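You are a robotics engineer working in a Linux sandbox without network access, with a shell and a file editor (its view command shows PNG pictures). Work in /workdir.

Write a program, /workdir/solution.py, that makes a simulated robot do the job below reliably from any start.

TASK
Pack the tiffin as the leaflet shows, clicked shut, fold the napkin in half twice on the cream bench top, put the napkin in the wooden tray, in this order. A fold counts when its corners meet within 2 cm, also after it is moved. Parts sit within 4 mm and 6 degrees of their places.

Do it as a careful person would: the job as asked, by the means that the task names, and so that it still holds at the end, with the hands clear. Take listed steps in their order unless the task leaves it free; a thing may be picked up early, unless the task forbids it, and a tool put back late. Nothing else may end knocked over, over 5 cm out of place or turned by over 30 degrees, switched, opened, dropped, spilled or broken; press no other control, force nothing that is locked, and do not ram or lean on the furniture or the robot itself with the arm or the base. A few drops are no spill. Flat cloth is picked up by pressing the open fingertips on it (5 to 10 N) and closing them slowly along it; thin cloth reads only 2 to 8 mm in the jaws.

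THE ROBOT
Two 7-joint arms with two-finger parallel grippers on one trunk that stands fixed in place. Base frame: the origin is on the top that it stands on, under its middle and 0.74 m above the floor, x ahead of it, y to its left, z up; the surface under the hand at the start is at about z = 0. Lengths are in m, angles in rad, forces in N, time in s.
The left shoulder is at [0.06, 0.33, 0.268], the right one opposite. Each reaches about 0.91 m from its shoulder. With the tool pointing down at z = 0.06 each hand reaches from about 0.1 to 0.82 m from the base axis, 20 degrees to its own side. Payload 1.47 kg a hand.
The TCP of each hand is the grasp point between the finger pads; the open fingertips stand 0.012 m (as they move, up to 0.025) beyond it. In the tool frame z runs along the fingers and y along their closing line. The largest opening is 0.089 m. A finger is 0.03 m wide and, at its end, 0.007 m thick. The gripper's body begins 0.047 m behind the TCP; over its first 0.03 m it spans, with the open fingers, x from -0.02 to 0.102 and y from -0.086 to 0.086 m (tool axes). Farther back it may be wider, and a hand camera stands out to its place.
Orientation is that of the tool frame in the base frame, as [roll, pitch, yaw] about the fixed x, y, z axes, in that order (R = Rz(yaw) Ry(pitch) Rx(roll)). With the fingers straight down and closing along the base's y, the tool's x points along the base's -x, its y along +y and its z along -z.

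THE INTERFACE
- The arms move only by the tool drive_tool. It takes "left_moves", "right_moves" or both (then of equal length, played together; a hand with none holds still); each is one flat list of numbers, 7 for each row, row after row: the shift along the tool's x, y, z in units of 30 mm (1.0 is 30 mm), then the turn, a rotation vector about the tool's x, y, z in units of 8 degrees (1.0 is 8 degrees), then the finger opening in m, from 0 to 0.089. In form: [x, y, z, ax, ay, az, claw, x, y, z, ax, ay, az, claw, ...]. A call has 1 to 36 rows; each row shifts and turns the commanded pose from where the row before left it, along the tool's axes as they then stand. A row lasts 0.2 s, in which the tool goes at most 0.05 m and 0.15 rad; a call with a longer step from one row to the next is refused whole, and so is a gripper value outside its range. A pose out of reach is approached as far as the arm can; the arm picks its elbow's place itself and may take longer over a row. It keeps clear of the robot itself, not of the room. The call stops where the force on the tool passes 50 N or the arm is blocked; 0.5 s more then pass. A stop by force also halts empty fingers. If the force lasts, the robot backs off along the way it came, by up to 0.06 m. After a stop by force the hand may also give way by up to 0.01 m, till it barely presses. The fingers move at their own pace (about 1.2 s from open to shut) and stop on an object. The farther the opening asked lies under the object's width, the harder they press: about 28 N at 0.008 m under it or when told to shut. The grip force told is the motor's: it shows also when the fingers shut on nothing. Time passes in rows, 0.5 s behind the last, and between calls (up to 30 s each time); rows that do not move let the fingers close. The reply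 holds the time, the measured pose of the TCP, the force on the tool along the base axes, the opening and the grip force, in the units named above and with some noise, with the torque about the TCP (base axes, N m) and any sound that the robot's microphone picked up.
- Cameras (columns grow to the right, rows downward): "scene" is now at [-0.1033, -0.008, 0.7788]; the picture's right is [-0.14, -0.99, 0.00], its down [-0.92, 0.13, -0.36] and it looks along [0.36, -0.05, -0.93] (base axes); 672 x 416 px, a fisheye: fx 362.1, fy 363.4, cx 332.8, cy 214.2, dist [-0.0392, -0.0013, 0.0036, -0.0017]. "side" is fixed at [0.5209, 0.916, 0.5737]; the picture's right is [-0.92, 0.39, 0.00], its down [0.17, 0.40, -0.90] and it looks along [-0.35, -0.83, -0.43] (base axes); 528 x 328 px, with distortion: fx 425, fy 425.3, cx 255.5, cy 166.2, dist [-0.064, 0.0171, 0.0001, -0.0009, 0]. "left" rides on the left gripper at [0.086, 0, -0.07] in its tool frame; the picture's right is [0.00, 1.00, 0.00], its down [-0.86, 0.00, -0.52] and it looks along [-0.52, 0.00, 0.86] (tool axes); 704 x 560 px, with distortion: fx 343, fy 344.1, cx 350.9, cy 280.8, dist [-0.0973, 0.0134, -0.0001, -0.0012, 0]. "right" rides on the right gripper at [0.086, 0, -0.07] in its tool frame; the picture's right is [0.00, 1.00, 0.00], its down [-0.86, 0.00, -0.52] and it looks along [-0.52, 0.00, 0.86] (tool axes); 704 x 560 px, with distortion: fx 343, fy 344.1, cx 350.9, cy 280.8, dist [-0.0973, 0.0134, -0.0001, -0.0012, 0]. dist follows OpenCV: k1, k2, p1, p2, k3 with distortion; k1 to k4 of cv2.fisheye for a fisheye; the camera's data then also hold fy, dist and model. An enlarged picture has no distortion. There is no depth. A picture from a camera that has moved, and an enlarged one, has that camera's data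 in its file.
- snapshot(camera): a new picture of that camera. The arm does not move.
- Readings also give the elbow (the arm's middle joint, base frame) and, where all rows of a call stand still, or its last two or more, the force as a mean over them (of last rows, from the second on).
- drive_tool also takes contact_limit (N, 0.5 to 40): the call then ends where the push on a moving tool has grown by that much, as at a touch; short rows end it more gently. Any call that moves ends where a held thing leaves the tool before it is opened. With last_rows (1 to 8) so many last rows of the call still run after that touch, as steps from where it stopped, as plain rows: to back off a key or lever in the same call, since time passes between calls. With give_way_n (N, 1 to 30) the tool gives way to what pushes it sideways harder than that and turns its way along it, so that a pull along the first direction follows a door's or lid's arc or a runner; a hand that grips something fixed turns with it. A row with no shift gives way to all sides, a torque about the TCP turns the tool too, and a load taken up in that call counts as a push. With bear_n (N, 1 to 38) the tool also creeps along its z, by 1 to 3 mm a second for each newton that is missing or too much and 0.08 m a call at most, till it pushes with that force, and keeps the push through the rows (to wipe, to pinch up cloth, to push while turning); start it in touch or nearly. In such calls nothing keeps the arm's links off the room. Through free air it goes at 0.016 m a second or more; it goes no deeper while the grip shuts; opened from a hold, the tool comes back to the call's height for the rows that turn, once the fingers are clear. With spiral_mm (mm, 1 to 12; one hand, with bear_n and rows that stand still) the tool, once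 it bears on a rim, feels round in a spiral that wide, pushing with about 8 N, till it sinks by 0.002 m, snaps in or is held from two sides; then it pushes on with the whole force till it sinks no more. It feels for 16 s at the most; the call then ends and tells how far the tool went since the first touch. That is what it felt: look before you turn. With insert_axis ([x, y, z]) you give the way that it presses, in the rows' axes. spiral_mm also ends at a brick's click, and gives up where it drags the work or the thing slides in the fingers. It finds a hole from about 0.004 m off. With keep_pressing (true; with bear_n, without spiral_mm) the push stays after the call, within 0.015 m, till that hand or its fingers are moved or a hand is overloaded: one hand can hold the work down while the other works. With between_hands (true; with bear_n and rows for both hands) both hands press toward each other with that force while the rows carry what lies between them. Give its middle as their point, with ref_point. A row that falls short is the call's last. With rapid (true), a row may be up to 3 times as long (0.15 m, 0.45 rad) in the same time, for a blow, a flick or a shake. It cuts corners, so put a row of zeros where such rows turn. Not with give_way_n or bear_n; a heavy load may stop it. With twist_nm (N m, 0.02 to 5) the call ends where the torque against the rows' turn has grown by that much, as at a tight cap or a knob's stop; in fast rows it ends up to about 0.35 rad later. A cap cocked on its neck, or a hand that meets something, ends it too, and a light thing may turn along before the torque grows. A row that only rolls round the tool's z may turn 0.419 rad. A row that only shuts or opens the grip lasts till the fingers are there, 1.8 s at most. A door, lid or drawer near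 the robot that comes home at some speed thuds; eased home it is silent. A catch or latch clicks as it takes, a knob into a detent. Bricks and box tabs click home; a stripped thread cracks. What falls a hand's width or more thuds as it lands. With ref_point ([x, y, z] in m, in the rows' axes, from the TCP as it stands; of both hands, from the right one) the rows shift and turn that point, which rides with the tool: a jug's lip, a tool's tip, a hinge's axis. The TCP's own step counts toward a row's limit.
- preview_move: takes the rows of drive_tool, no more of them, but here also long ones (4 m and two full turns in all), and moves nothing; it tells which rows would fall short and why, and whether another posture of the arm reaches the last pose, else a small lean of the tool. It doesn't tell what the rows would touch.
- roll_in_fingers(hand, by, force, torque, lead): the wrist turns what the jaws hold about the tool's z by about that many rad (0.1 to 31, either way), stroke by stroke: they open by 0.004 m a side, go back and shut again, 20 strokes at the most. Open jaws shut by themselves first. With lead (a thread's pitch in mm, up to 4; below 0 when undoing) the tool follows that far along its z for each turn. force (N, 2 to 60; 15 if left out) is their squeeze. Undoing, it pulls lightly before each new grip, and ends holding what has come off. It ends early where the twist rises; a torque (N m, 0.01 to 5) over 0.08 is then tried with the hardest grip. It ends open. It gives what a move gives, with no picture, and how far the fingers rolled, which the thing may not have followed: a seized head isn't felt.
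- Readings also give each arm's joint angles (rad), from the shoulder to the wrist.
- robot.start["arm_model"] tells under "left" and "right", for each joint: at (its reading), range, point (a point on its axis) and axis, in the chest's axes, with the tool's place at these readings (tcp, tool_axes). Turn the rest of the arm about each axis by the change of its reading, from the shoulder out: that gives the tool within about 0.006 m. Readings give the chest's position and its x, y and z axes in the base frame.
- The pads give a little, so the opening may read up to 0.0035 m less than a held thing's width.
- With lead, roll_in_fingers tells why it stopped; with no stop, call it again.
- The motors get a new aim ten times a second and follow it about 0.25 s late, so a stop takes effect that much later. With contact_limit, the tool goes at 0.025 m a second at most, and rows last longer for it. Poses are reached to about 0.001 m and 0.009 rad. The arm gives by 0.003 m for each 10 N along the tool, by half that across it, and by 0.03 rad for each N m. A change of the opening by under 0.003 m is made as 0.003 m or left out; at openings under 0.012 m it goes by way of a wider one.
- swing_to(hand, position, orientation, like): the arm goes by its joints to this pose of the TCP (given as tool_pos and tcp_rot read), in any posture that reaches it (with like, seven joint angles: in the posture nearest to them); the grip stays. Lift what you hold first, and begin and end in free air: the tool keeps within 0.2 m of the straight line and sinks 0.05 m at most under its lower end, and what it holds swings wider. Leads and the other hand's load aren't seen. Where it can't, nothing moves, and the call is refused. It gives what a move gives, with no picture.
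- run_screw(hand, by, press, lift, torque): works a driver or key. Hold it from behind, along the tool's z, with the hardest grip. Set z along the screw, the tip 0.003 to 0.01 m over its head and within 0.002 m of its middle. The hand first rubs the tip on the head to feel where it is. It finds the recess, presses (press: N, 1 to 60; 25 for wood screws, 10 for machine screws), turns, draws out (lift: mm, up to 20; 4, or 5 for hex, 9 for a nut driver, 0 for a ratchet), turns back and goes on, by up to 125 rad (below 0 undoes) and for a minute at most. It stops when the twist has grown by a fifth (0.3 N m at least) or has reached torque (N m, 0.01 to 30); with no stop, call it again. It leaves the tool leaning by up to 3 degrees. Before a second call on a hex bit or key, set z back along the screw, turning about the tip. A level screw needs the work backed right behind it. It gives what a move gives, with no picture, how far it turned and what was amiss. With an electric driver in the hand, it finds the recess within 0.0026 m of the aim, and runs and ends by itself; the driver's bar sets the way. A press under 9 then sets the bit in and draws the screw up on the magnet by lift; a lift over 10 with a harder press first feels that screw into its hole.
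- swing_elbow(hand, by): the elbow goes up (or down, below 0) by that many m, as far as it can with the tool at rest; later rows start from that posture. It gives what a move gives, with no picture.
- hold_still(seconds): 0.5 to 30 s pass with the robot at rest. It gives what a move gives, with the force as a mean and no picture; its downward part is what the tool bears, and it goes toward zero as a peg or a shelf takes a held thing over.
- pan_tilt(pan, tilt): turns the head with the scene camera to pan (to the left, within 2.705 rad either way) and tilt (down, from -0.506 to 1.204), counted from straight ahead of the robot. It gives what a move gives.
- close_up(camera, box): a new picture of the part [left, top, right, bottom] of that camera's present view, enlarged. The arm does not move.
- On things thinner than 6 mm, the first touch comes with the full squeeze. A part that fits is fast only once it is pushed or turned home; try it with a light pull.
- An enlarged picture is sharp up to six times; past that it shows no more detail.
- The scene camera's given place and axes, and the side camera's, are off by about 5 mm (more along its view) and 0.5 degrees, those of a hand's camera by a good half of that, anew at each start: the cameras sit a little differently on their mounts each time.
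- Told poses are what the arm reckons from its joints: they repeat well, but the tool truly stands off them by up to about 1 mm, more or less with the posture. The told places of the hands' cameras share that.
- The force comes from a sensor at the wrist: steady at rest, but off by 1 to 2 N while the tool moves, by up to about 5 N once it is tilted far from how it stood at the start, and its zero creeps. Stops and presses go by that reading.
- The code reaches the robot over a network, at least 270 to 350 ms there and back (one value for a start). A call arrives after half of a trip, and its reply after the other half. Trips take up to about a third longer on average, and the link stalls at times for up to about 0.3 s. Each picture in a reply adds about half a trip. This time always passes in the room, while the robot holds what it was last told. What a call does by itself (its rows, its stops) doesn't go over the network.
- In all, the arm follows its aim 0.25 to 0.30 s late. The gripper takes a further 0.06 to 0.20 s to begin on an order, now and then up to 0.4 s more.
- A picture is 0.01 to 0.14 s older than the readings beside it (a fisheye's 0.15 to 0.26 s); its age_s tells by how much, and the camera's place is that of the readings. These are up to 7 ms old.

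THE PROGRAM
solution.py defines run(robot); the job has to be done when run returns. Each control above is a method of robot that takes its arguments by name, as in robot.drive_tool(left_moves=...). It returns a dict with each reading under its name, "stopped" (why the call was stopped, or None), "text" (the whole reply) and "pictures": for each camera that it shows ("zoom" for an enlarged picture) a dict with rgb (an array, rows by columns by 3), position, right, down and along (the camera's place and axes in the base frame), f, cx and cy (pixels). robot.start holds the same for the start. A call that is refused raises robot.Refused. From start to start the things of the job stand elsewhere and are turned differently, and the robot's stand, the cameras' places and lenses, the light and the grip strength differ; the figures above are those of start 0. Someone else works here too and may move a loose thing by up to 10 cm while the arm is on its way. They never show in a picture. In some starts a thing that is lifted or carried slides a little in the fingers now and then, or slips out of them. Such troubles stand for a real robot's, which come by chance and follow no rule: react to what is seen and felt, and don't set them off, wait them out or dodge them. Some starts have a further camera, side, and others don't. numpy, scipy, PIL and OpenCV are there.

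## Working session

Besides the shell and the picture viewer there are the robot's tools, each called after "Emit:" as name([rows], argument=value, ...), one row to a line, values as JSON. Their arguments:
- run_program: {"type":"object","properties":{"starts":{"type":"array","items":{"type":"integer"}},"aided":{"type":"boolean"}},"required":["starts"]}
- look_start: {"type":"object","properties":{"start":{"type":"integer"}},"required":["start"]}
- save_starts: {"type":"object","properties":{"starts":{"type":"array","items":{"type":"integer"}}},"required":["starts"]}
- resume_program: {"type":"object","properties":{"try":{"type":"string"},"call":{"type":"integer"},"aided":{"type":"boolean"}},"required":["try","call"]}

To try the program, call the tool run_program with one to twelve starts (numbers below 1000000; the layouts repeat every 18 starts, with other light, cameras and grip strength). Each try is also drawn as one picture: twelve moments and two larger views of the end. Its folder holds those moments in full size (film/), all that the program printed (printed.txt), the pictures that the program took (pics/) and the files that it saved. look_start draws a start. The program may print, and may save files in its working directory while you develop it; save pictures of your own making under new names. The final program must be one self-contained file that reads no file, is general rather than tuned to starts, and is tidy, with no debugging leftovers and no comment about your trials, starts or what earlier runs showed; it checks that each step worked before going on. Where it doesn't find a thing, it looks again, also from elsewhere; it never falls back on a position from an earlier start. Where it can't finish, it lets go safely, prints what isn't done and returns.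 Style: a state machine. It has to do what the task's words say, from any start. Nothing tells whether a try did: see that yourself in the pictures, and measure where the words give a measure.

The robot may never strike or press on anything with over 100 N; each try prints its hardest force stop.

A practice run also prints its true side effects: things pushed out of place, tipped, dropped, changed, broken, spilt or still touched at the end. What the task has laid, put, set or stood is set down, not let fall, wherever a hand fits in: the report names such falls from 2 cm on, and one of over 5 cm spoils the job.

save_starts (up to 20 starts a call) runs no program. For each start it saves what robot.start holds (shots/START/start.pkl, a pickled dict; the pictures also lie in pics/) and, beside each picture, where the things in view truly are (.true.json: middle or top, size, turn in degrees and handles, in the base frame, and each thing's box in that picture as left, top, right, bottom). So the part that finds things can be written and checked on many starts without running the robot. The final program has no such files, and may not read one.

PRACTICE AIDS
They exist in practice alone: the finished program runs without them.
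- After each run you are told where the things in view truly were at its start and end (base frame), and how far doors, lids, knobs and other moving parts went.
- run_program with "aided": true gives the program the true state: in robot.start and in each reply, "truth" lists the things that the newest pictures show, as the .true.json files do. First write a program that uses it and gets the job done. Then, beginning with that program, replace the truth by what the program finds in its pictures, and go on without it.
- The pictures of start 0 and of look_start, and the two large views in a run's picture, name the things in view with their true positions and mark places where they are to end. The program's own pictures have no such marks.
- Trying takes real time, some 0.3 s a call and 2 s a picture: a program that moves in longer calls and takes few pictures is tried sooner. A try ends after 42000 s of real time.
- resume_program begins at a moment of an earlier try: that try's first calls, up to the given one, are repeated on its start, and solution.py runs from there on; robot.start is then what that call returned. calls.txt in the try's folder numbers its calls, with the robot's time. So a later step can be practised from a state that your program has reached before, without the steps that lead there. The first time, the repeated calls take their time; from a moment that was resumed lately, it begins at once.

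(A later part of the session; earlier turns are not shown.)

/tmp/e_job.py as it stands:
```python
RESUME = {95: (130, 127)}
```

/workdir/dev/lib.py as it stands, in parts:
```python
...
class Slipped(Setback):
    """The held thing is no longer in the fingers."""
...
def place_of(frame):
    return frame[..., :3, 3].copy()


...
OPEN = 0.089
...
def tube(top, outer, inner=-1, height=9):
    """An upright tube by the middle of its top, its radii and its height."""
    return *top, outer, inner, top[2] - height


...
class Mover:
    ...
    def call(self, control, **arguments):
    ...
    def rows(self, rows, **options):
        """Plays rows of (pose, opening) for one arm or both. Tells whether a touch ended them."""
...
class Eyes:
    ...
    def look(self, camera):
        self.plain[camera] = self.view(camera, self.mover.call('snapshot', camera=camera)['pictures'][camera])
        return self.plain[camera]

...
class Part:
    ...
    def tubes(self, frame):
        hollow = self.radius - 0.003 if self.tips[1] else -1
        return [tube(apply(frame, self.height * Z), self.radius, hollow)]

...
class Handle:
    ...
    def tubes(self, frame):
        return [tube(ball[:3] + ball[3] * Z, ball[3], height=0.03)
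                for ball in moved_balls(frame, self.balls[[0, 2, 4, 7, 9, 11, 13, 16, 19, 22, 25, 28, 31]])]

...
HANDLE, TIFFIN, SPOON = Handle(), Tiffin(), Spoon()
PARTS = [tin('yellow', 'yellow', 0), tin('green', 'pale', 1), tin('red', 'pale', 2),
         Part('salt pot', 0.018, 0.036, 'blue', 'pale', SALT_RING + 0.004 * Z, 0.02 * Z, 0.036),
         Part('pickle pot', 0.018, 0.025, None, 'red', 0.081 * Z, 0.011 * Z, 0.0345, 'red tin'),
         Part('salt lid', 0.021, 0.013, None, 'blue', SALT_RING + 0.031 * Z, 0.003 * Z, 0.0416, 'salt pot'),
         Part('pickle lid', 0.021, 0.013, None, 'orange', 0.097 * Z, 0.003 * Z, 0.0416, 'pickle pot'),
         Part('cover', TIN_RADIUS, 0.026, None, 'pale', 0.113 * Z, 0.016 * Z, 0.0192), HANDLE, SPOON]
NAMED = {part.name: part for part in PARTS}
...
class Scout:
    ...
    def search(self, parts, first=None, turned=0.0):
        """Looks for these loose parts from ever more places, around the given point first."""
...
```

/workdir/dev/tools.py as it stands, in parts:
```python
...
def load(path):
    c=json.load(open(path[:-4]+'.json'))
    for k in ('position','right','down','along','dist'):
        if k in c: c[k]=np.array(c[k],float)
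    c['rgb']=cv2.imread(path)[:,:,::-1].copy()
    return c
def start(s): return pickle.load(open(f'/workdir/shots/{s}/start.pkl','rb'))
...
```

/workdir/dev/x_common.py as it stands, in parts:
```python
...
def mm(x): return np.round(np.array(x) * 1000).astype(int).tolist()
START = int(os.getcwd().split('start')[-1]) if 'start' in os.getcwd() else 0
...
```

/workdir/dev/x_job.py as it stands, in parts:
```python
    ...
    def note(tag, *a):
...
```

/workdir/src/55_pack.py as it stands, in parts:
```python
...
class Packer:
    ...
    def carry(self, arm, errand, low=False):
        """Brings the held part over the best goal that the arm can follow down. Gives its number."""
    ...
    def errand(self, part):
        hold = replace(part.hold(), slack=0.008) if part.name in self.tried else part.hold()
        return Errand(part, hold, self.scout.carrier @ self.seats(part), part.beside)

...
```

```bash
cd /workdir && cat dev/job.sh dev/build.sh; cat dev/x_common.py dev/x_job.py; cat dev/t71.py dev/off.py; ls runs/133_start133 runs/133_start133/film; df -h /workdir | tail -1
```

```text
#!/bin/bash
# job.sh ['START: (run, call[, pkl, state])', ...] [extra devfile]
cd /workdir; echo "RESUME = {$1}" > /tmp/e_job.py
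dev/build.sh dev/x_common.py dev/x_job.py $2 /tmp/e_job.py; python3 -c "import solution"
#!/bin/bash
cd /workdir; cat src/*.py > dev/lib.py; cat dev/lib.py "$@" > solution.py; python3 -m py_compile solution.py
python3 dev/names.py | head -6

import os
np.set_printoptions(precision=3, suppress=True, linewidth=200)
class Spy:
    def __init__(self, m, robot):
        self.t = {t['name']: t for t in robot.start.get('truth', [])}; self.m = m; call = m.call; self.n = 0
        def spy(control, **kw):
            try: r = call(control, **kw)
            except Setback as why: print('REFUSED', str(why)[:250], *([mm(kw['position']), np.round(kw['like'], 2), 'from', mm(place_of(m.arms[kw['hand'] == 'right'].pose)), np.round(m.arms[kw['hand'] == 'right'].joints, 2)] if 'like' in kw else []), file=open('log.txt', 'a')); raise
            self.n += 1
            if r.get('stopped') and 'spiral_mm' not in kw and ('contact_limit' not in kw or max(norm(a.force) for a in m.arms) > 15): print('STOPPED', self.n, control, r['stopped'][:120], [(mm(place_of(a.pose)), np.round(a.force).tolist()) for a in m.arms], file=open('log.txt', 'a'))
            for t in r.get('truth', []): self.t[t['name']] = t
            if 'time_s' in r: self.time = r['time_s']
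            self.text = r['text']
            return r
        m.call = spy
    def corners(self, cam='scene'):
        self.m.call('snapshot', camera=cam); return np.array(self.t['napkin']['own_corners'])
def spread(c): return norm(c[:, None] - c).max()
def mm(x): return np.round(np.array(x) * 1000).astype(int).tolist()
START = int(os.getcwd().split('start')[-1]) if 'start' in os.getcwd() else 0
def room_from_truth(room, t, packed=True):
    k = t['tiffin carrier']; C = upright([*k['centre'][:2], 0], k['yaw']*DEG) @ shift([-0.011, 0.022, 0])
    f = lambda x, y: tuple(apply(C, [x, y, 0])[:2])
    T = lambda x, y, r, z: tube((*f(x, y), z), r)
    room.tubes['carrier'] = [T(0, 0, 0.058, 0.008), T(0, -0.0785, 0.023, 0.012), T(0.0744, 0, 0.013, 0.037), T(0.0507, 0, 0.007, 0.155), T(-0.0507, 0, 0.007, 0.155)]
    room.tubes['tiffin'] = [T(0, 0, 0.06, 0.185), T(0, -0.0785, 0.023, 0.045), T(0.0744, 0, 0.015, 0.125)]
    k = t['napkin tray']; room.tray = upright([*k['top'][:2], 0], k['yaw']*DEG)
    k = t.get('yellow chopping board', {'centre': [0.35, 0.475] if t.get('tiffin spoon', {'centre': [1]})['centre'][0] > 0.18 else [0.3, 0.525], 'yaw': -90}); room.board = upright([*k['centre'][:2], 0], (k['yaw']+90)*DEG)
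    k = t['leaflet']; room.leaflet = upright([*k['centre'][:2], 0], (k['yaw']+90)*DEG) @ shift([-0.0965, 0, 0])
    room.right = min(-0.44, room.tray[1, 3] - 0.18); room.front = t['cream bench top']['top'][0] + 0.38
    return C
def why(m, arm, goals, width, ignore=(), partner=NOBODY):
    goals = in_pieces([goals], 0.1, 0.6)[0]; out = []
    for swing in (0, 1, -1):
        joints = arm.seeds(goals[0][None], swing)
        for n, g in enumerate(goals):
            joints, ok = arm.solve(g[None], joints)
            if not ok[0]: out.append(f'ik@{n}/{len(goals)} {np.round(joints[0], 1)}'); break
            column, upper, fore, _, hand = arm.balls(joints[0], width); links = np.vstack([upper, fore])
            terms = dict(hand=m.room.gap(hand, ignore), links=m.room.gap(links) - 0.01, self=ball_gap(hand, np.vstack([column, upper, MAST])) - 0.012, mast=ball_gap(links, MAST) - 0.015, fore=ball_gap(fore, column) + 0.01, partner=ball_gap(np.vstack([links, hand]), partner) - 0.016)
            k = min(terms, key=terms.get)
            if terms[k] < 0: out.append(f'{k}{mm(terms[k])}@{n}/{len(goals)}'); break
        else: return 'ok'
    return ','.join(out)
def setup(robot):
    m = Mover(robot); s = Spy(m, robot); e = Eyes(m); f = Folder(m, e)
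    room_from_truth(m.room, s.t)
    def note(*a):
        c = s.corners() if a[0] in ('back', 'over', 'done', 'done2', 'hung', 'done3') else None
        if c is not None:
            c = apply(inverse(f.sheet), c)
            if a[0] in ('hung', 'done3'): c = c - c.mean(0)
        print(*a, *([] if c is None else [str(mm(c)).replace(' ', '')]), *([mm(spread(c))] if a[0] in ('done2', 'done3') else []), end='\n' if a[0] in ('done', 'done2', 'done3') else '; ')
        return c
    f.note = note
    return m, s, e, f

import pickle, traceback
def hook(job, robot):
    m, e, k, p, f = job.mover, job.eyes, job.scout, job.packer, job.folder
    s = Spy(m, robot); log = open('log.txt', 'a')
    def true_carrier():
        t = s.t['tiffin carrier']; return upright([*t['centre'][:2], t['foot_top_z'][0]], t['yaw'] * DEG) @ shift([-0.011, 0.022, 0])
    def note(tag, *a):
        a = list(a)
        try:
            if tag in ('find', 'confirm', 'seat'):
                part, frame = a[:2]; t = s.t[{'cover': 'steel cover', 'handle': 'carrying handle', 'spoon': 'tiffin spoon', 'carrier': 'carrying handle'}.get(part.name, part.name)]
                if frame is not None:
                    own = {'handle': 0.0185 * Z, 'carrier': 0.0185 * Z, 'spoon': (0.005, 0, 0.053)}.get(part.name) if part.name in ('handle', 'spoon', 'carrier') else part.height / 2 * Z
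                    frame = mm(apply(frame, own) - t['centre'])
                a[:2] = part.name, frame
                if tag == 'seat': a += ['true', mm(apply(inverse(true_carrier()), t['centre']) - part.seat), t['tilt']]
            if tag == 'check': d = inverse(true_carrier()) @ a[0]; a[0] = (mm(place_of(d)[:2]), round(float(yaw_of(d) / DEG), 1))
            if tag in ('strip', 'quarter'):
                c = apply(inverse(f.hem if tag == 'strip' else f.quarter), np.array(s.t['napkin']['own_corners']))
                a += ['true', str(mm(c)).replace(' ', ''), *([mm(spread(c))] if tag == 'quarter' else [])]
        except KeyError: a = [x.name if hasattr(x, 'name') else mm(place_of(x)) if getattr(x, 'shape', 0) == (4, 4) else x for x in a]
        if tag == 'STATE':
            a += ['call', BASE[0] + s.n]
            pickle.dump(dict(state=a[0], room=m.room.__dict__, mounts=e.mounts, whites=e.whites, carrier=k.carrier, places=k.places, seated=k.seated, tried=p.tried, clicked=p.clicked, waiting=[q.name for q in job.waiting], spreads=job.spreads, cloth=job.cloth, to_do=job.to_do, aims=[(q.aim, q.opening) for q in m.arms],
                             folder={n: ([(c.pose, c.hems, c.score) for c in v] if n == 'tops' and v else v) for n, v in f.__dict__.items() if n in ('middle', 'hem', 'tops', 'sense', 'quarter', 'splays')}), open(f'st_{BASE[0] + s.n}.pkl', 'wb'))
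        print(f'{getattr(s, "time", 0):.0f}', tag, *a, file=log, flush=True)
    k.note = p.note = m.note = f.note = job.note = note
    return s
BASE = [0]
def revive(job, path):
    m, e, k, p, f = job.mover, job.eyes, job.scout, job.packer, job.folder
    d = pickle.load(open(path, 'rb')); m.room.__dict__.update(d['room']); e.mounts, e.whites = d['mounts'], d['whites']; k.carrier, k.places, k.seated = d['carrier'], d['places'], d['seated']
    p.tried, p.clicked = d.get('tried', {}), d.get('clicked', set()); job.waiting = [NAMED[n] for n in d.get('waiting', [n.name for n in PARTS if n.name not in k.seated])]; job.spreads = d.get('spreads', 0); job.cloth = d.get('cloth')
    job.to_do = d.get('to_do', job.to_do); f.__dict__.update(d.get('folder', {}))
    if f.tops: f.tops = [Corner(*c) for c in f.tops]
    for arm, (aim, opening) in zip(m.arms, d.get('aims', [])): arm.aim, arm.opening = aim, opening
    return d.get('state')
def mend_start(robot):
    st = dict(pickle.load(open(f'/workdir/shots/{START % 18}/start.pkl', 'rb'))); st.update({k: v for k, v in robot.start.items() if k not in ('pictures', 'truth')})
    st['truth'] = robot.start.get('truth', []); robot.start = st
RESUME = {}
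def run(robot):
    try:
        if START in RESUME:
            assert robot.start['time_s'] > 1, 'resume driver on a fresh start'
            r, call, *more = RESUME[START]; mend_start(robot); job = Job(robot); BASE[0] = call; hook(job, robot)
            state = revive(job, f'/workdir/runs/{r:03d}_start{START}/' + (more[0] if more else f'st_{call}.pkl')); job.eyes.look('left'); job.eyes.look('right')
            if job.cloth is None and job.waiting: job.cloth = KDTree(job.folder.inspect().cloth()[:, :2])
            job.run(getattr(job, more[1] if more[1:] else state))
        else: job = Job(robot); hook(job, robot); job.run(job.survey)
    except Exception: print(traceback.format_exc()[-700:])
import sys; sys.path.insert(0,'dev')
from off import *
import pickle
def state(run,n):
    d=pickle.load(open(f'runs/{run}/st_{n}.pkl','rb'))
    class R: start=pickle.load(open(f'shots/{int(run.split("start")[1])%18}/start.pkl','rb'))
    m=Mover(R); e=Eyes(m); k=Scout(m,e); p=Packer(m,e,k); m.room.__dict__.update(d['room']); k.carrier,k.places,k.seated=d['carrier'],d['places'],d['seated']; p.note=k.note=m.note=print
    return d,m,e,k,p
if __name__=='__main__':
  for run,n,pics in (('126_start58',12,('013','015')),('126_start67',38,('035','038'))):
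    d,m,e,k,p=state(run,n)
    print(run,mm(place_of(k.carrier)),yaw_of(k.carrier)/DEG)
    mid=place_of(k.carrier)
    for q,reach in zip(pics,(0.17,0.03)):
        v=view(f'runs/{run}/pics/{q}_zoom.png')
        low,high=mid-reach-0.07,mid+reach+0.07
        c=find_circles(v,low,high,0.006,[0.058,0.045,0.0405],25)
        print(q,[(mm(x[:2]),mm(m.room.free_top(x,['carrier']))) for x in c[:6]])
        s,me=find_carrier([v],m.room,k.outline,0,low,high); print(mm(place_of(s.pose)),yaw_of(s.pose)/DEG,me)
        gs=[Sighting(k.outline,upright(m.room.on_ground(c[0]),y),STANDING) for y in np.arange(0,360,5)*DEG]
        print(np.round([g.scan([v],0.006,0.002) for g in gs],2))
        mid=place_of(s.pose)
import sys; sys.path.insert(0,'dev')
from lib import *
from tools import load
import glob, json
np.set_printoptions(precision=3,suppress=True,linewidth=200)
mm=lambda x:np.round(np.array(x)*1000).astype(int).tolist()
own=pose([0.086,0,-0.07],np.array([[0,1,0],[-0.857,0,-0.515],[-0.515,0,0.857]]).T)
def view(path):
    c=load(path); cam=pose(c['position'],np.array([c[k] for k in ('right','down','along')]).T); tool=cam@inverse(own)
    v=View(c,tool,np.zeros(6),np.zeros((0,4)),np.zeros((0,4))); v.white=bench_colour(v); return v
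def zooms(run): return sorted(glob.glob(f'runs/{run}/pics/*zoom.png'))
def heap(run):
    z=zooms(run); n=[int(p[-12:-9]) for p in z]
    return z[[i for i in range(8,len(n)) if n[i]-n[i-1]>=12][0]]
def aim_point(v):
    d=v.camera[:3,2]; c=v.picture; r=v.camera[:3,:3]@np.array([(v.rgb.shape[1]/2-c['cx'])/c['f'],(v.rgb.shape[0]/2-c['cy'])/c['f'],1]); return v.eye-r*v.eye[2]/r[2]
def top(v,g):
    return v.flattened(g.grid)[0].astype(np.uint8).copy()
def px(g,p): return tuple(int(x) for x in (np.array(p)[:2]-g.grid[0,0,:2])/0.0015)
runs/133_start133:
calls.txt
film
film.png
pics
printed.txt
solution.py

runs/133_start133/film:
00_0s.png
01_54s.png
02_80s.png
03_126s.png
04_192s.png
05_273s.png
06_343s.png
07_473s.png
08_656s.png
09_853s.png
10_949s.png
11_1074s.png
/dev/vda        252G  3.8G   78G   5% /
```

```bash
cd /workdir && grep -n "left the tool" runs/13[03]_*/calls.txt runs/127_*/calls.txt | cut -c1-330; grep -B4 -A3 "left the tool" runs/133_start120/calls.txt | cut -c1-400
```

```text
(no output)
```

View /workdir/runs/133_start133/film.png

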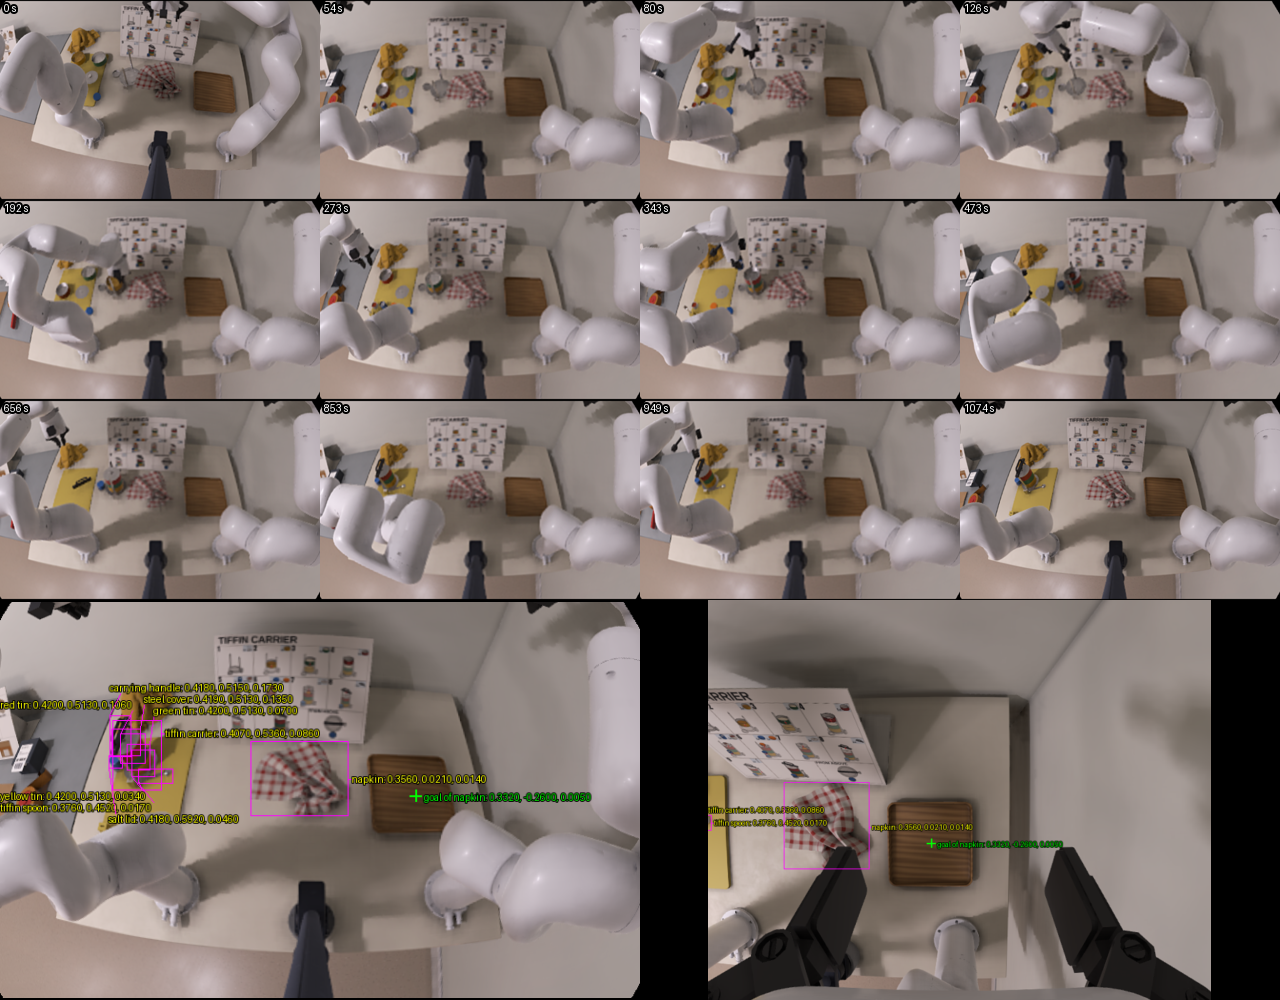

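```bash
cd /workdir && sed -n 60,64p runs/133_start120/calls.txt | cut -c1-300; grep -h "STOPPED.*left the tool" runs/12[678]_*/log.txt runs/13*_*/log.txt | cut -c1-260; ls runs/133_start133/pics | grep png | tail -32 | tr '\n' ' '
```

```text
60 160.0 s close_up
61 163.8 s swing_to
62 164.2 s close_up
63 168.3 s swing_to
64 170.8 s swing_to
STOPPED 324 swing_to stopped (left hand): the held thing left the tool; the commanded pose is now the measured one [([249, 933, 619], [1.0, 0.0, 0.0]), ([420, -335, 560], [0.0, -0.0, 1.0])]
STOPPED 309 drive_tool stopped in row 1 (left hand): the held thing left the tool; the commanded pose is now the measured one [([99, 536, 76], [-0.0, 0.0, -1.0]), ([420, -335, 560], [0.0, -0.0, 0.0])]
STOPPED 90 drive_tool stopped in row 7 (left hand): the held thing left the tool; the commanded pose is now the measured one [([425, 82, 116], [-0.0, 0.0, 0.0]), ([420, -335, 560], [-0.0, -1.0, -0.0])]
STOPPED 157 drive_tool stopped in row 6 (left hand): the held thing left the tool; the commanded pose is now the measured one [([272, 293, 80], [1.0, -0.0, 0.0]), ([420, -335, 560], [0.0, 0.0, 0.0])]
STOPPED 301 drive_tool stopped in row 13 (left hand): the held thing left the tool; the commanded pose is now the measured one [([319, 77, 130], [-0.0, 0.0, 0.0]), ([420, -334, 560], [0.0, 0.0, -0.0])]
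STOPPED 406 drive_tool stopped in row 3 (left hand): the held thing left the tool; the commanded pose is now the measured one [([326, 62, 88], [0.0, -0.0, -1.0]), ([420, -335, 560], [1.0, 0.0, 0.0])]
STOPPED 271 drive_tool stopped in row 4 (left hand): the held thing left the tool; the commanded pose is now the measured one [([347, 391, 134], [0.0, 0.0, -0.0]), ([420, -335, 560], [-0.0, 0.0, 0.0])]
526_zoom.png 528_zoom.png 530_zoom.png 533_zoom.png 535_zoom.png 536_zoom.png 538_zoom.png 540_zoom.png 542_zoom.png 545_zoom.png 547_zoom.png 549_zoom.png 551_zoom.png 553_zoom.png 556_zoom.png 557_zoom.png 559_zoom.png 561_zoom.png 563_zoom.png 566_zoom.png 568_zoom.png 570_zoom.png 572_zoom.png 574_zoom.png 576_zoom.png 577_zoom.png 579_zoom.png 581_zoom.png 584_zoom.png 587_zoom.png 589_zoom.png 591_zoom.png 
```

View /workdir/runs/130_start91/pics/040_zoom.png

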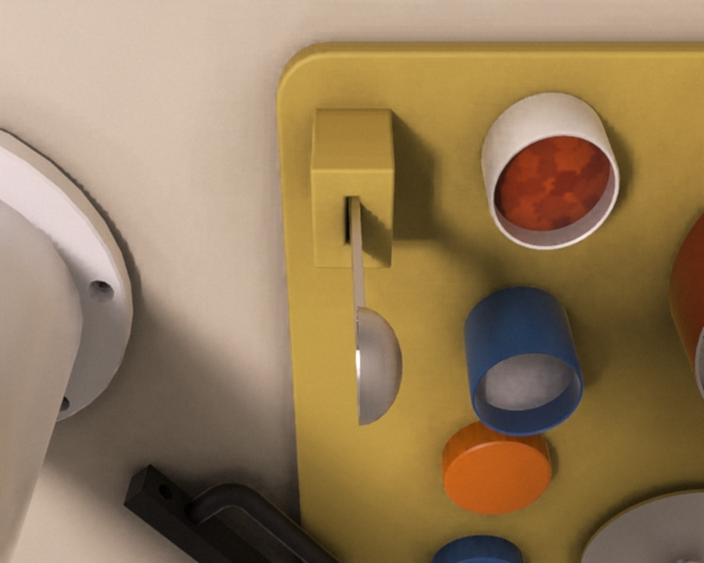

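```bash
cd /workdir && python3 - <<'E'
import json,glob
t=json.load(open(sorted(glob.glob('shots/3/pics/*scene.true.json'))[0]))
t=t if isinstance(t,list) else t.get('things',t)
for x in t:
    if x['name'] in ('salt pot','tiffin spoon','carrying handle','yellow tin','steel cover','salt lid','pickle pot'): print(x)
print([x['name'] for x in t])
E
python3 - <<'E'
import pickle
s=pickle.load(open('/workdir/shots/3/start.pkl','rb')); print(s['arm_model']['left']['range'])
E
cd /workdir; nproc; cat dev/e_away.py | head -20; grep -h "STATE first_fold" -m1 runs/130_*/log.txt
```

```text
{'name': 'yellow tin', 'centre': [0.467, 0.535, 0.029], 'size': [0.087, 0.087, 0.04], 'yaw': -90.0, 'tilt': 0, 'foot_top_z': [0.009, 0.049], 'box': [180, 177, 211, 208]}
{'name': 'pickle pot', 'centre': [0.26, 0.572, 0.022], 'size': [0.036, 0.036, 0.025], 'yaw': -90.0, 'tilt': 0, 'foot_top_z': [0.009, 0.034]}
{'name': 'steel cover', 'centre': [0.35, 0.415, 0.022], 'size': [0.086, 0.086, 0.026], 'yaw': -90.0, 'tilt': 0, 'foot_top_z': [0.009, 0.035], 'box': [208, 222, 234, 249]}
{'name': 'tiffin spoon', 'centre': [0.209, 0.57, 0.066], 'size': [0.027, 0.01, 0.107], 'yaw': -90.0, 'tilt': 2, 'foot_top_z': [0.013, 0.12]}
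{'name': 'salt pot', 'centre': [0.26, 0.508, 0.027], 'size': [0.036, 0.036, 0.036], 'yaw': -90.0, 'tilt': 0, 'foot_top_z': [0.009, 0.045]}
{'name': 'carrying handle', 'centre': [0.138, 0.514, 0.007], 'size': [0.122, 0.018, 0.043], 'yaw': -94.0, 'tilt': 99, 'foot_top_z': [-0.005, 0.02]}
{'name': 'salt lid', 'centre': [0.26, 0.377, 0.016], 'size': [0.042, 0.042, 0.013], 'yaw': 90.0, 'tilt': 0, 'foot_top_z': [0.009, 0.022], 'box': [211, 257, 229, 275]}
['tiffin carrier', 'yellow tin', 'green tin', 'red tin', 'pickle pot', 'steel cover', 'tiffin spoon', 'salt pot', 'pickle lid', 'carrying handle', 'salt lid', 'napkin', 'cream bench top', 'napkin tray', 'leaflet', 'red tape gun']
[[-3.05433, 3.05433], [-2.02458, 2.05949], [-3.05433, 3.05433], [-0.05236, 3.15905], [-3.05433, 3.05433], [-1.65806, 3.10669], [-3.05433, 3.05433]]
2
# napkin-only experiment: the empty carrier is put beyond the board
def away(job):
    m,k=job.mover,job.scout; arm=m.left; start=k.carrier; b=m.room.board
    post,side=choices((0,1),np.array([90,-90])*DEG); g=by_tips(shift(POSTS[post]+0.112*Z)@pointing(side),0.0096)
    goal=upright((0.4,b[1,3]+0.26,0),yaw_of(start)); mid=upright((0.38,start[1,3],0.08),yaw_of(start))
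    way=[raised(start@g,0.07),start@g,raised(start@g,0.08),mid@g,raised(goal@g,0.08),raised(goal@g,0.004)]
    gaps,post=m.plan(arm,way,0.04,['carrier'],m.right.body(m.resting[m.right],OPEN)); i=gaps.argmax(); way=[w[i] for w in way]
    m.rest(m.right); m.travel(arm,way[0],post[i]); m.grip(arm,0.04); m.go(arm,way[1]); m.grip(arm,0)
    with suppress(Setback): m.go(arm,*way[2:],step=0.025)
    m.grip(arm,0.04); m.lift(arm,0.1); k.record_carrier(goal)
    m.room.tubes['parts']=[tube(apply(b,(dx,0,0.05)),0.11) for dx in (-0.06,0.06)]+SPOON.tubes(b@shift(HOLDER))
698 STATE first_fold call 391
787 STATE first_fold call 400
735 STATE first_fold call 415
678 STATE first_fold call 370
733 STATE first_fold call 400
753 STATE first_fold call 409
793 STATE first_fold call 426
767 STATE first_fold call 394
787 STATE first_fold call 419
```

```bash
cd /workdir && cat > dev/e_d.py <<'E'

# drop injection: DROPS = how often each part is let go in mid carry
TRUE = {'cover': 'steel cover', 'handle': 'carrying handle', 'spoon': 'tiffin spoon', 'carrier': 'tiffin carrier'}
DROPS = dict.fromkeys(NAMED, 2) | {'spoon': 1, 'handle': 1, 'carrier': 0}
STATS = True
_hook = hook
def hook(job, robot):
    s = _hook(job, robot); m, p, k = job.mover, job.packer, job.scout
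    dice = np.random.default_rng(START); left = dict(DROPS) if not callable(DROPS) else DROPS(dice); carry, rows = p.carry, m.rows
    def dropping(arm, errand, low=False):
        name = errand.part.name
        if not left.get(name): return carry(arm, errand, low)
        def cut(some, **o):
            m.rows = rows; way = some[arm]; n = int(dice.integers(0, max(1, min(len(way) - 1, 13)))); left[name] -= 1
            z = (way[n][0] @ p.held)[2, 3]
            with suppress(Setback): rows({arm: way[:n] + [(g, min(max(arm.width + 0.004, 0.012), OPEN)) for g, _ in way[n:n + 3]]})
            m.call('hold_still', seconds=1); job.eyes.look(arm.name); t = s.t[TRUE.get(name, name)]
            job.note('DROP', name, f'row {n}/{len(way)} from', mm(z), 'to', mm(t['centre']), 'foot', mm(t['foot_top_z'][0]), 'tilt', t['tilt'], 'hand', mm(place_of(arm.pose)))
            raise Slipped('it slipped out of the fingers')
        m.rows = cut
        try: return carry(arm, errand, low)
        finally: m.rows = rows
    p.carry = dropping
    if STATS:
        pack = p.pack
        def packing(part, failures):
            t = s.t.get(TRUE.get(part.name, part.name))
            if part.base and part.base not in k.seated and not left[part.name] or failures > 4 or part.nests and not left[part.name] and any(q.name not in k.seated for q in PARTS[:min(PARTS.index(part), 3)]):
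                return job.note('SKIP', part.name)
            if failures and part.name not in k.places and part.name in p.tried and part.name not in p.clicked:
                try: k.search([part], np.array(t['centre']) * [1, 1, 0]) if part is not SPOON and (t['tilt'] < 50 or part is HANDLE) else k.search([], np.array(t['centre']) * [1, 1, 0])
                except Setback: pass
                t = s.t[TRUE.get(part.name, part.name)]
                if part.name not in k.places:
                    m.room.tubes[part.name] = [tube((*t['centre'][:2], t['foot_top_z'][1]), getattr(part, 'radius', 0.05))]
                    return job.note('LOST', part.name, mm(t['centre']), t['tilt'], t['yaw'], 'call', s.n)
            return pack(part, failures)
        p.pack = packing
        job.first_fold = None
    return s
E
dev/job.sh "" dev/e_d.py
```

```text
(no output)
```

Emit:
run_program(starts=[144,145,146,147,148,149,151,153,154,156,158,161], aided=true)

```text
start 144: the program ran to its end; ended at 1452 s after 756 calls; force stops 0; side effects: tiffin salt on the floor; picture: runs/134_start144/film.png
truly, at the start (base frame, m): tiffin carrier middle [0.337, -0.1, 0.077], turned -47.0 degrees; yellow tin middle [0.459, 0.267, 0.029], turned -85.0 degrees; green tin middle [0.467, 0.115, 0.029], turned -90.0 degrees; red tin middle [0.35, 0.235, 0.029], turned -90.0 degrees; pickle pot middle [0.26, 0.272, 0.022], turned -90.0 degrees; steel cover middle [0.35, 0.115, 0.022], turned -90.0 degrees; tiffin spoon middle [0.209, 0.27, 0.066], turned -90.0 degrees; salt pot middle [0.26, 0.208, 0.027], turned -90.0 degrees; pickle lid middle [0.26, 0.145, 0.016], turned 90.0 degrees; carrying handle middle [0.113, 0.155, 0.007], turned -118.0 degrees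; salt lid middle [0.26, 0.077, 0.016], turned 90.0 degrees; napkin middle [0.356, -0.279, 0.014], its own corners [[0.338, -0.331, 0.001], [0.257, -0.278, 0.03], [0.316, -0.133, 0.001], [0.498, -0.3, 0.0]], 40% lying open; cream bench top top [0.332, -0.175, 0.0], turned 90.0 degrees; napkin tray top [0.311, -0.555, 0.005], turned -101.0 degrees; yellow chopping board middle [0.352, 0.175, 0.023], turned -90.0 degrees; leaflet middle [0.589, -0.278, 0.133], turned -95.0 degrees
truly, at the end (base frame, m): tiffin carrier middle [0.411, 0.237, 0.086], turned -180.0 degrees; yellow tin middle [0.406, 0.182, 0.037], turned 10.0 degrees; green tin middle [0.482, -0.024, 0.02], turned -69.0 degrees; red tin middle [0.459, 0.353, 0.02], turned 72.0 degrees; pickle pot middle [0.314, 0.251, 0.022], turned 74.0 degrees; steel cover middle [0.414, 0.182, 0.051], turned 47.0 degrees; tiffin spoon middle [0.395, 0.321, 0.028], turned 126.0 degrees; salt pot middle [-0.274, -0.073, -0.722], turned -37.0 degrees; pickle lid middle [0.26, 0.146, 0.016], turned 90.0 degrees; carrying handle middle [0.422, 0.215, 0.173], turned 0.0 degrees; salt lid middle [0.188, 0.026, 0.007], turned 124.0 degrees; napkin middle [0.356, -0.279, 0.014], its own corners [[0.338, -0.331, 0.001], [0.257, -0.278, 0.03], [0.316, -0.133, 0.001], [0.498, -0.3, 0.0]], 40% lying open; cream bench top top [0.332, -0.175, 0.0], turned 90.0 degrees; napkin tray top [0.311, -0.555, 0.005], turned -101.0 degrees
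truly, parts that move: brown carton right bottom flap turns from 90 (shut) to 0 (open) degrees: -0 at the start, -0 to -0 on the way, -0 at the end
pack: it slipped out of the fingers
pack: the yellow tin is no longer where it was
pack: it slipped out of the fingers
pack: the yellow tin is not to be seen
pack: the yellow tin is not to be seen
pack: it slipped out of the fingers
pack: the fingers met something on the way to the green tin
pack: it slipped out of the fingers
pack: it slipped out of the fingers
pack: it slipped out of the fingers
pack: it slipped out of the fingers
pack: the salt pot is no longer where it was
pack: it slipped out of the fingers
pack: the salt pot is not to be seen
pack: the salt pot is not to be seen
pack: it slipped out of the fingers
pack: the pickle pot is no longer where it was
pack: the pickle pot is no longer where it was
pack: the pickle pot is no longer where it was
pack: the pickle pot is not to be seen
pack: it slipped out of the fingers
pack: the fingers met something on the way to the salt lid
pack: it slipped out of the fingers
pack: the pickle lid is no longer where it was
pack: the pickle lid is not to be seen
pack: the pickle lid is not to be seen
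pack: the pickle lid is not to be seen
pack: the pickle lid is not to be seen
pack: it slipped out of the fingers
pack: it slipped out of the fingers
pack: the fingers met something on the way to the handle
pack: it slipped out of the fingers
pack: it slipped out of the fingers
pack: the spoon is not to be seen
pack: the spoon is not to be seen
pack: the spoon is not to be seen
pack: the spoon is not to be seen
Not done: folding the napkin, putting the napkin in the tray

start 145: the program ran to its end; ended at 1168 s after 608 calls; force stops 0; side effects: none; picture: runs/134_start145/film.png
truly, at the start (base frame, m): tiffin carrier middle [0.271, 0.029, 0.077], turned -91.0 degrees; yellow tin middle [0.462, 0.327, 0.029], turned -92.0 degrees; green tin middle [0.457, 0.207, 0.029], turned -92.0 degrees; red tin middle [0.345, 0.332, 0.029], turned -92.0 degrees; pickle pot middle [0.256, 0.372, 0.022], turned -92.0 degrees; steel cover middle [0.336, 0.185, 0.022], turned 90.0 degrees; tiffin spoon middle [0.205, 0.372, 0.066], turned -92.0 degrees; salt pot middle [0.254, 0.308, 0.027], turned -92.0 degrees; pickle lid middle [0.251, 0.246, 0.016], turned 88.0 degrees; carrying handle middle [0.156, 0.197, 0.014], turned 128.0 degrees; salt lid middle [0.249, 0.178, 0.016], turned 88.0 degrees; napkin middle [0.356, -0.179, 0.014], its own corners [[0.338, -0.231, 0.001], [0.256, -0.178, 0.03], [0.315, -0.033, 0.001], [0.506, -0.215, 0.003]], 41% lying open; cream bench top top [0.332, -0.075, 0.0], turned 90.0 degrees; napkin tray top [0.317, -0.454, 0.005], turned -84.0 degrees; yellow chopping board middle [0.344, 0.272, 0.023], turned -92.0 degrees; leaflet middle [0.603, -0.175, 0.133], turned -87.0 degrees
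truly, at the end (base frame, m): tiffin carrier middle [0.262, 0.023, 0.077], turned -90.0 degrees; yellow tin middle [0.418, 0.221, 0.029], turned -114.0 degrees; green tin middle [0.425, 0.041, 0.02], turned -86.0 degrees; red tin middle [0.345, 0.336, 0.029], turned -93.0 degrees; pickle pot middle [0.271, 0.193, 0.022], turned -28.0 degrees; steel cover middle [0.352, 0.09, 0.016], turned 13.0 degrees; tiffin spoon middle [0.206, 0.372, 0.066], turned -92.0 degrees; salt pot middle [0.097, 0.147, 0.018], turned -46.0 degrees; pickle lid middle [0.273, 0.017, 0.012], turned 43.0 degrees; carrying handle middle [0.247, 0.216, 0.031], turned 159.0 degrees; salt lid middle [0.299, 0.194, 0.03], turned 88.0 degrees; napkin middle [0.356, -0.179, 0.014], its own corners [[0.338, -0.231, 0.001], [0.256, -0.178, 0.03], [0.315, -0.033, 0.001], [0.506, -0.215, 0.003]], 41% lying open; cream bench top top [0.332, -0.075, 0.0], turned 90.0 degrees; napkin tray top [0.317, -0.454, 0.005], turned -84.0 degrees; yellow chopping board middle [0.344, 0.272, 0.023], turned -92.0 degrees; yellow t-shirt middle [0.63, 0.38, 0.032], its own corners (two of the hem, then the upper outer ends) [[0.551, 0.375, 0.001], [0.623, 0.383, 0.001], [0.679, 0.281, 0.001], [0.575, 0.456, 0.001]], the middle of its top edge [0.714, 0.357, 0.005], 21% lying open
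pack: it slipped out of the fingers
pack: the yellow tin is no longer where it was
pack: the yellow tin is no longer where it was
pack: the yellow tin is no longer where it was
pack: the yellow tin is no longer where it was
pack: it slipped out of the fingers
pack: the green tin is no longer where it was
pack: it slipped out of the fingers
pack: it slipped out of the fingers
pack: it slipped out of the fingers
pack: it slipped out of the fingers
pack: the salt pot is not to be seen
pack: the salt pot is not to be seen
pack: the salt pot is not to be seen
pack: the salt pot is no longer where it was
pack: it slipped out of the fingers
pack: the pickle pot is no longer where it was
pack: the pickle pot is no longer where it was
pack: the pickle pot is no longer where it was
pack: the pickle pot is no longer where it was
pack: the fingers met something on the way to the salt lid
pack: the fingers met something on the way to the salt lid
pack: it slipped out of the fingers
pack: the hands find no way to move the salt lid
pack: the hands find no way to move the salt lid
pack: it slipped out of the fingers
pack: it slipped out of the fingers
pack: it slipped out of the fingers
pack: the cover is no longer where it was
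pack: the cover is no longer where it was
pack: the cover is no longer where it was
pack: the cover is no longer where it was
pack: the fingers met something on the way to the handle
pack: it slipped out of the fingers
pack: the handle is no longer where it was
pack: the handle is no longer where it was
pack: the handle is no longer where it was
Traceback (most recent call last):
  File "solution.py", line 2857, in run
    else: job = Job(robot); hook(job, robot); job.run(job.survey)
                                              ~~~~~~~^^^^^^^^^^^^
  File "solution.py", line 2731, in run
    following = state(failures.get(state, 0))
  File "solution.py", line 2665, in park
    self.packer.park()
    ~~~~~~~~~~~~~~~~^^
  File "solution.py", line 2077, in park
    scout, start, seat = self.scout, self.scout.carrier, self.scout.seated['handle']
                                                         ~~~~~~~~~~~~~~~~~^^^^^^^^^^
KeyError: 'handle'

start 146: the program ran to its end; ended at 1482 s after 801 calls; force stops 0; side effects: none; picture: runs/134_start146/film.png
truly, at the start (base frame, m): tiffin carrier middle [0.328, 0.181, 0.077], turned -31.0 degrees; yellow tin middle [0.467, 0.535, 0.029], turned -90.0 degrees; green tin middle [0.467, 0.415, 0.029], turned -90.0 degrees; red tin middle [0.35, 0.535, 0.029], turned -90.0 degrees; pickle pot middle [0.26, 0.572, 0.022], turned -90.0 degrees; steel cover middle [0.35, 0.415, 0.022], turned -90.0 degrees; tiffin spoon middle [0.209, 0.57, 0.066], turned -90.0 degrees; salt pot middle [0.26, 0.508, 0.027], turned -90.0 degrees; pickle lid middle [0.26, 0.445, 0.016], turned 90.0 degrees; carrying handle middle [0.17, 0.498, 0.015], turned 160.0 degrees; salt lid middle [0.26, 0.377, 0.016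], turned 90.0 degrees; napkin middle [0.355, 0.018, 0.015], its own corners [[0.338, -0.032, 0.001], [0.257, 0.022, 0.03], [0.318, 0.166, 0.009], [0.483, -0.007, 0.001]], 41% lying open; cream bench top top [0.332, 0.125, 0.0], turned 90.0 degrees; napkin tray top [0.319, -0.227, 0.005], turned -88.0 degrees; leaflet middle [0.598, 0.008, 0.133], turned -87.0 degrees; wooden tray middle [0.319, -0.227, 0.011], turned -88.0 degrees
truly, at the end (base frame, m): tiffin carrier middle [0.407, 0.537, 0.086], turned -180.0 degrees; yellow tin middle [0.418, 0.516, 0.034], turned 102.0 degrees; green tin middle [0.418, 0.516, 0.07], turned 58.0 degrees; red tin middle [0.716, 0.832, 0.044], turned -116.0 degrees; pickle pot middle [0.29, 0.318, 0.013], turned 118.0 degrees; steel cover middle [0.419, 0.309, 0.013], turned 151.0 degrees; tiffin spoon middle [0.383, 0.487, 0.021], turned -124.0 degrees; salt pot middle [0.296, 0.521, 0.027], turned 82.0 degrees; pickle lid middle [0.242, 0.36, 0.016], turned 131.0 degrees; carrying handle middle [0.418, 0.515, 0.173], turned 0.0 degrees; salt lid middle [0.228, 0.256, 0.007], turned 55.0 degrees; napkin middle [0.355, 0.018, 0.015], its own corners [[0.338, -0.032, 0.001], [0.257, 0.022, 0.03], [0.318, 0.167, 0.001], [0.483, -0.007, 0.001]], 41% lying open; cream bench top top [0.332, 0.125, 0.0], turned 90.0 degrees; napkin tray top [0.319, -0.227, 0.005], turned -88.0 degrees
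pack: the yellow tin is no longer where it was
pack: it slipped out of the fingers
pack: it slipped out of the fingers
pack: it slipped out of the fingers
pack: it slipped out of the fingers
pack: it slipped out of the fingers
pack: the red tin is not to be seen
pack: the red tin is not to be seen
pack: the red tin is not to be seen
pack: the red tin is not to be seen
pack: it slipped out of the fingers
pack: the salt pot is not to be seen
pack: the salt pot is not to be seen
pack: the salt pot is not to be seen
pack: the salt pot is not to be seen
pack: it slipped out of the fingers
pack: it slipped out of the fingers
pack: the salt lid is no longer where it was
pack: it slipped out of the fingers
pack: it slipped out of the fingers
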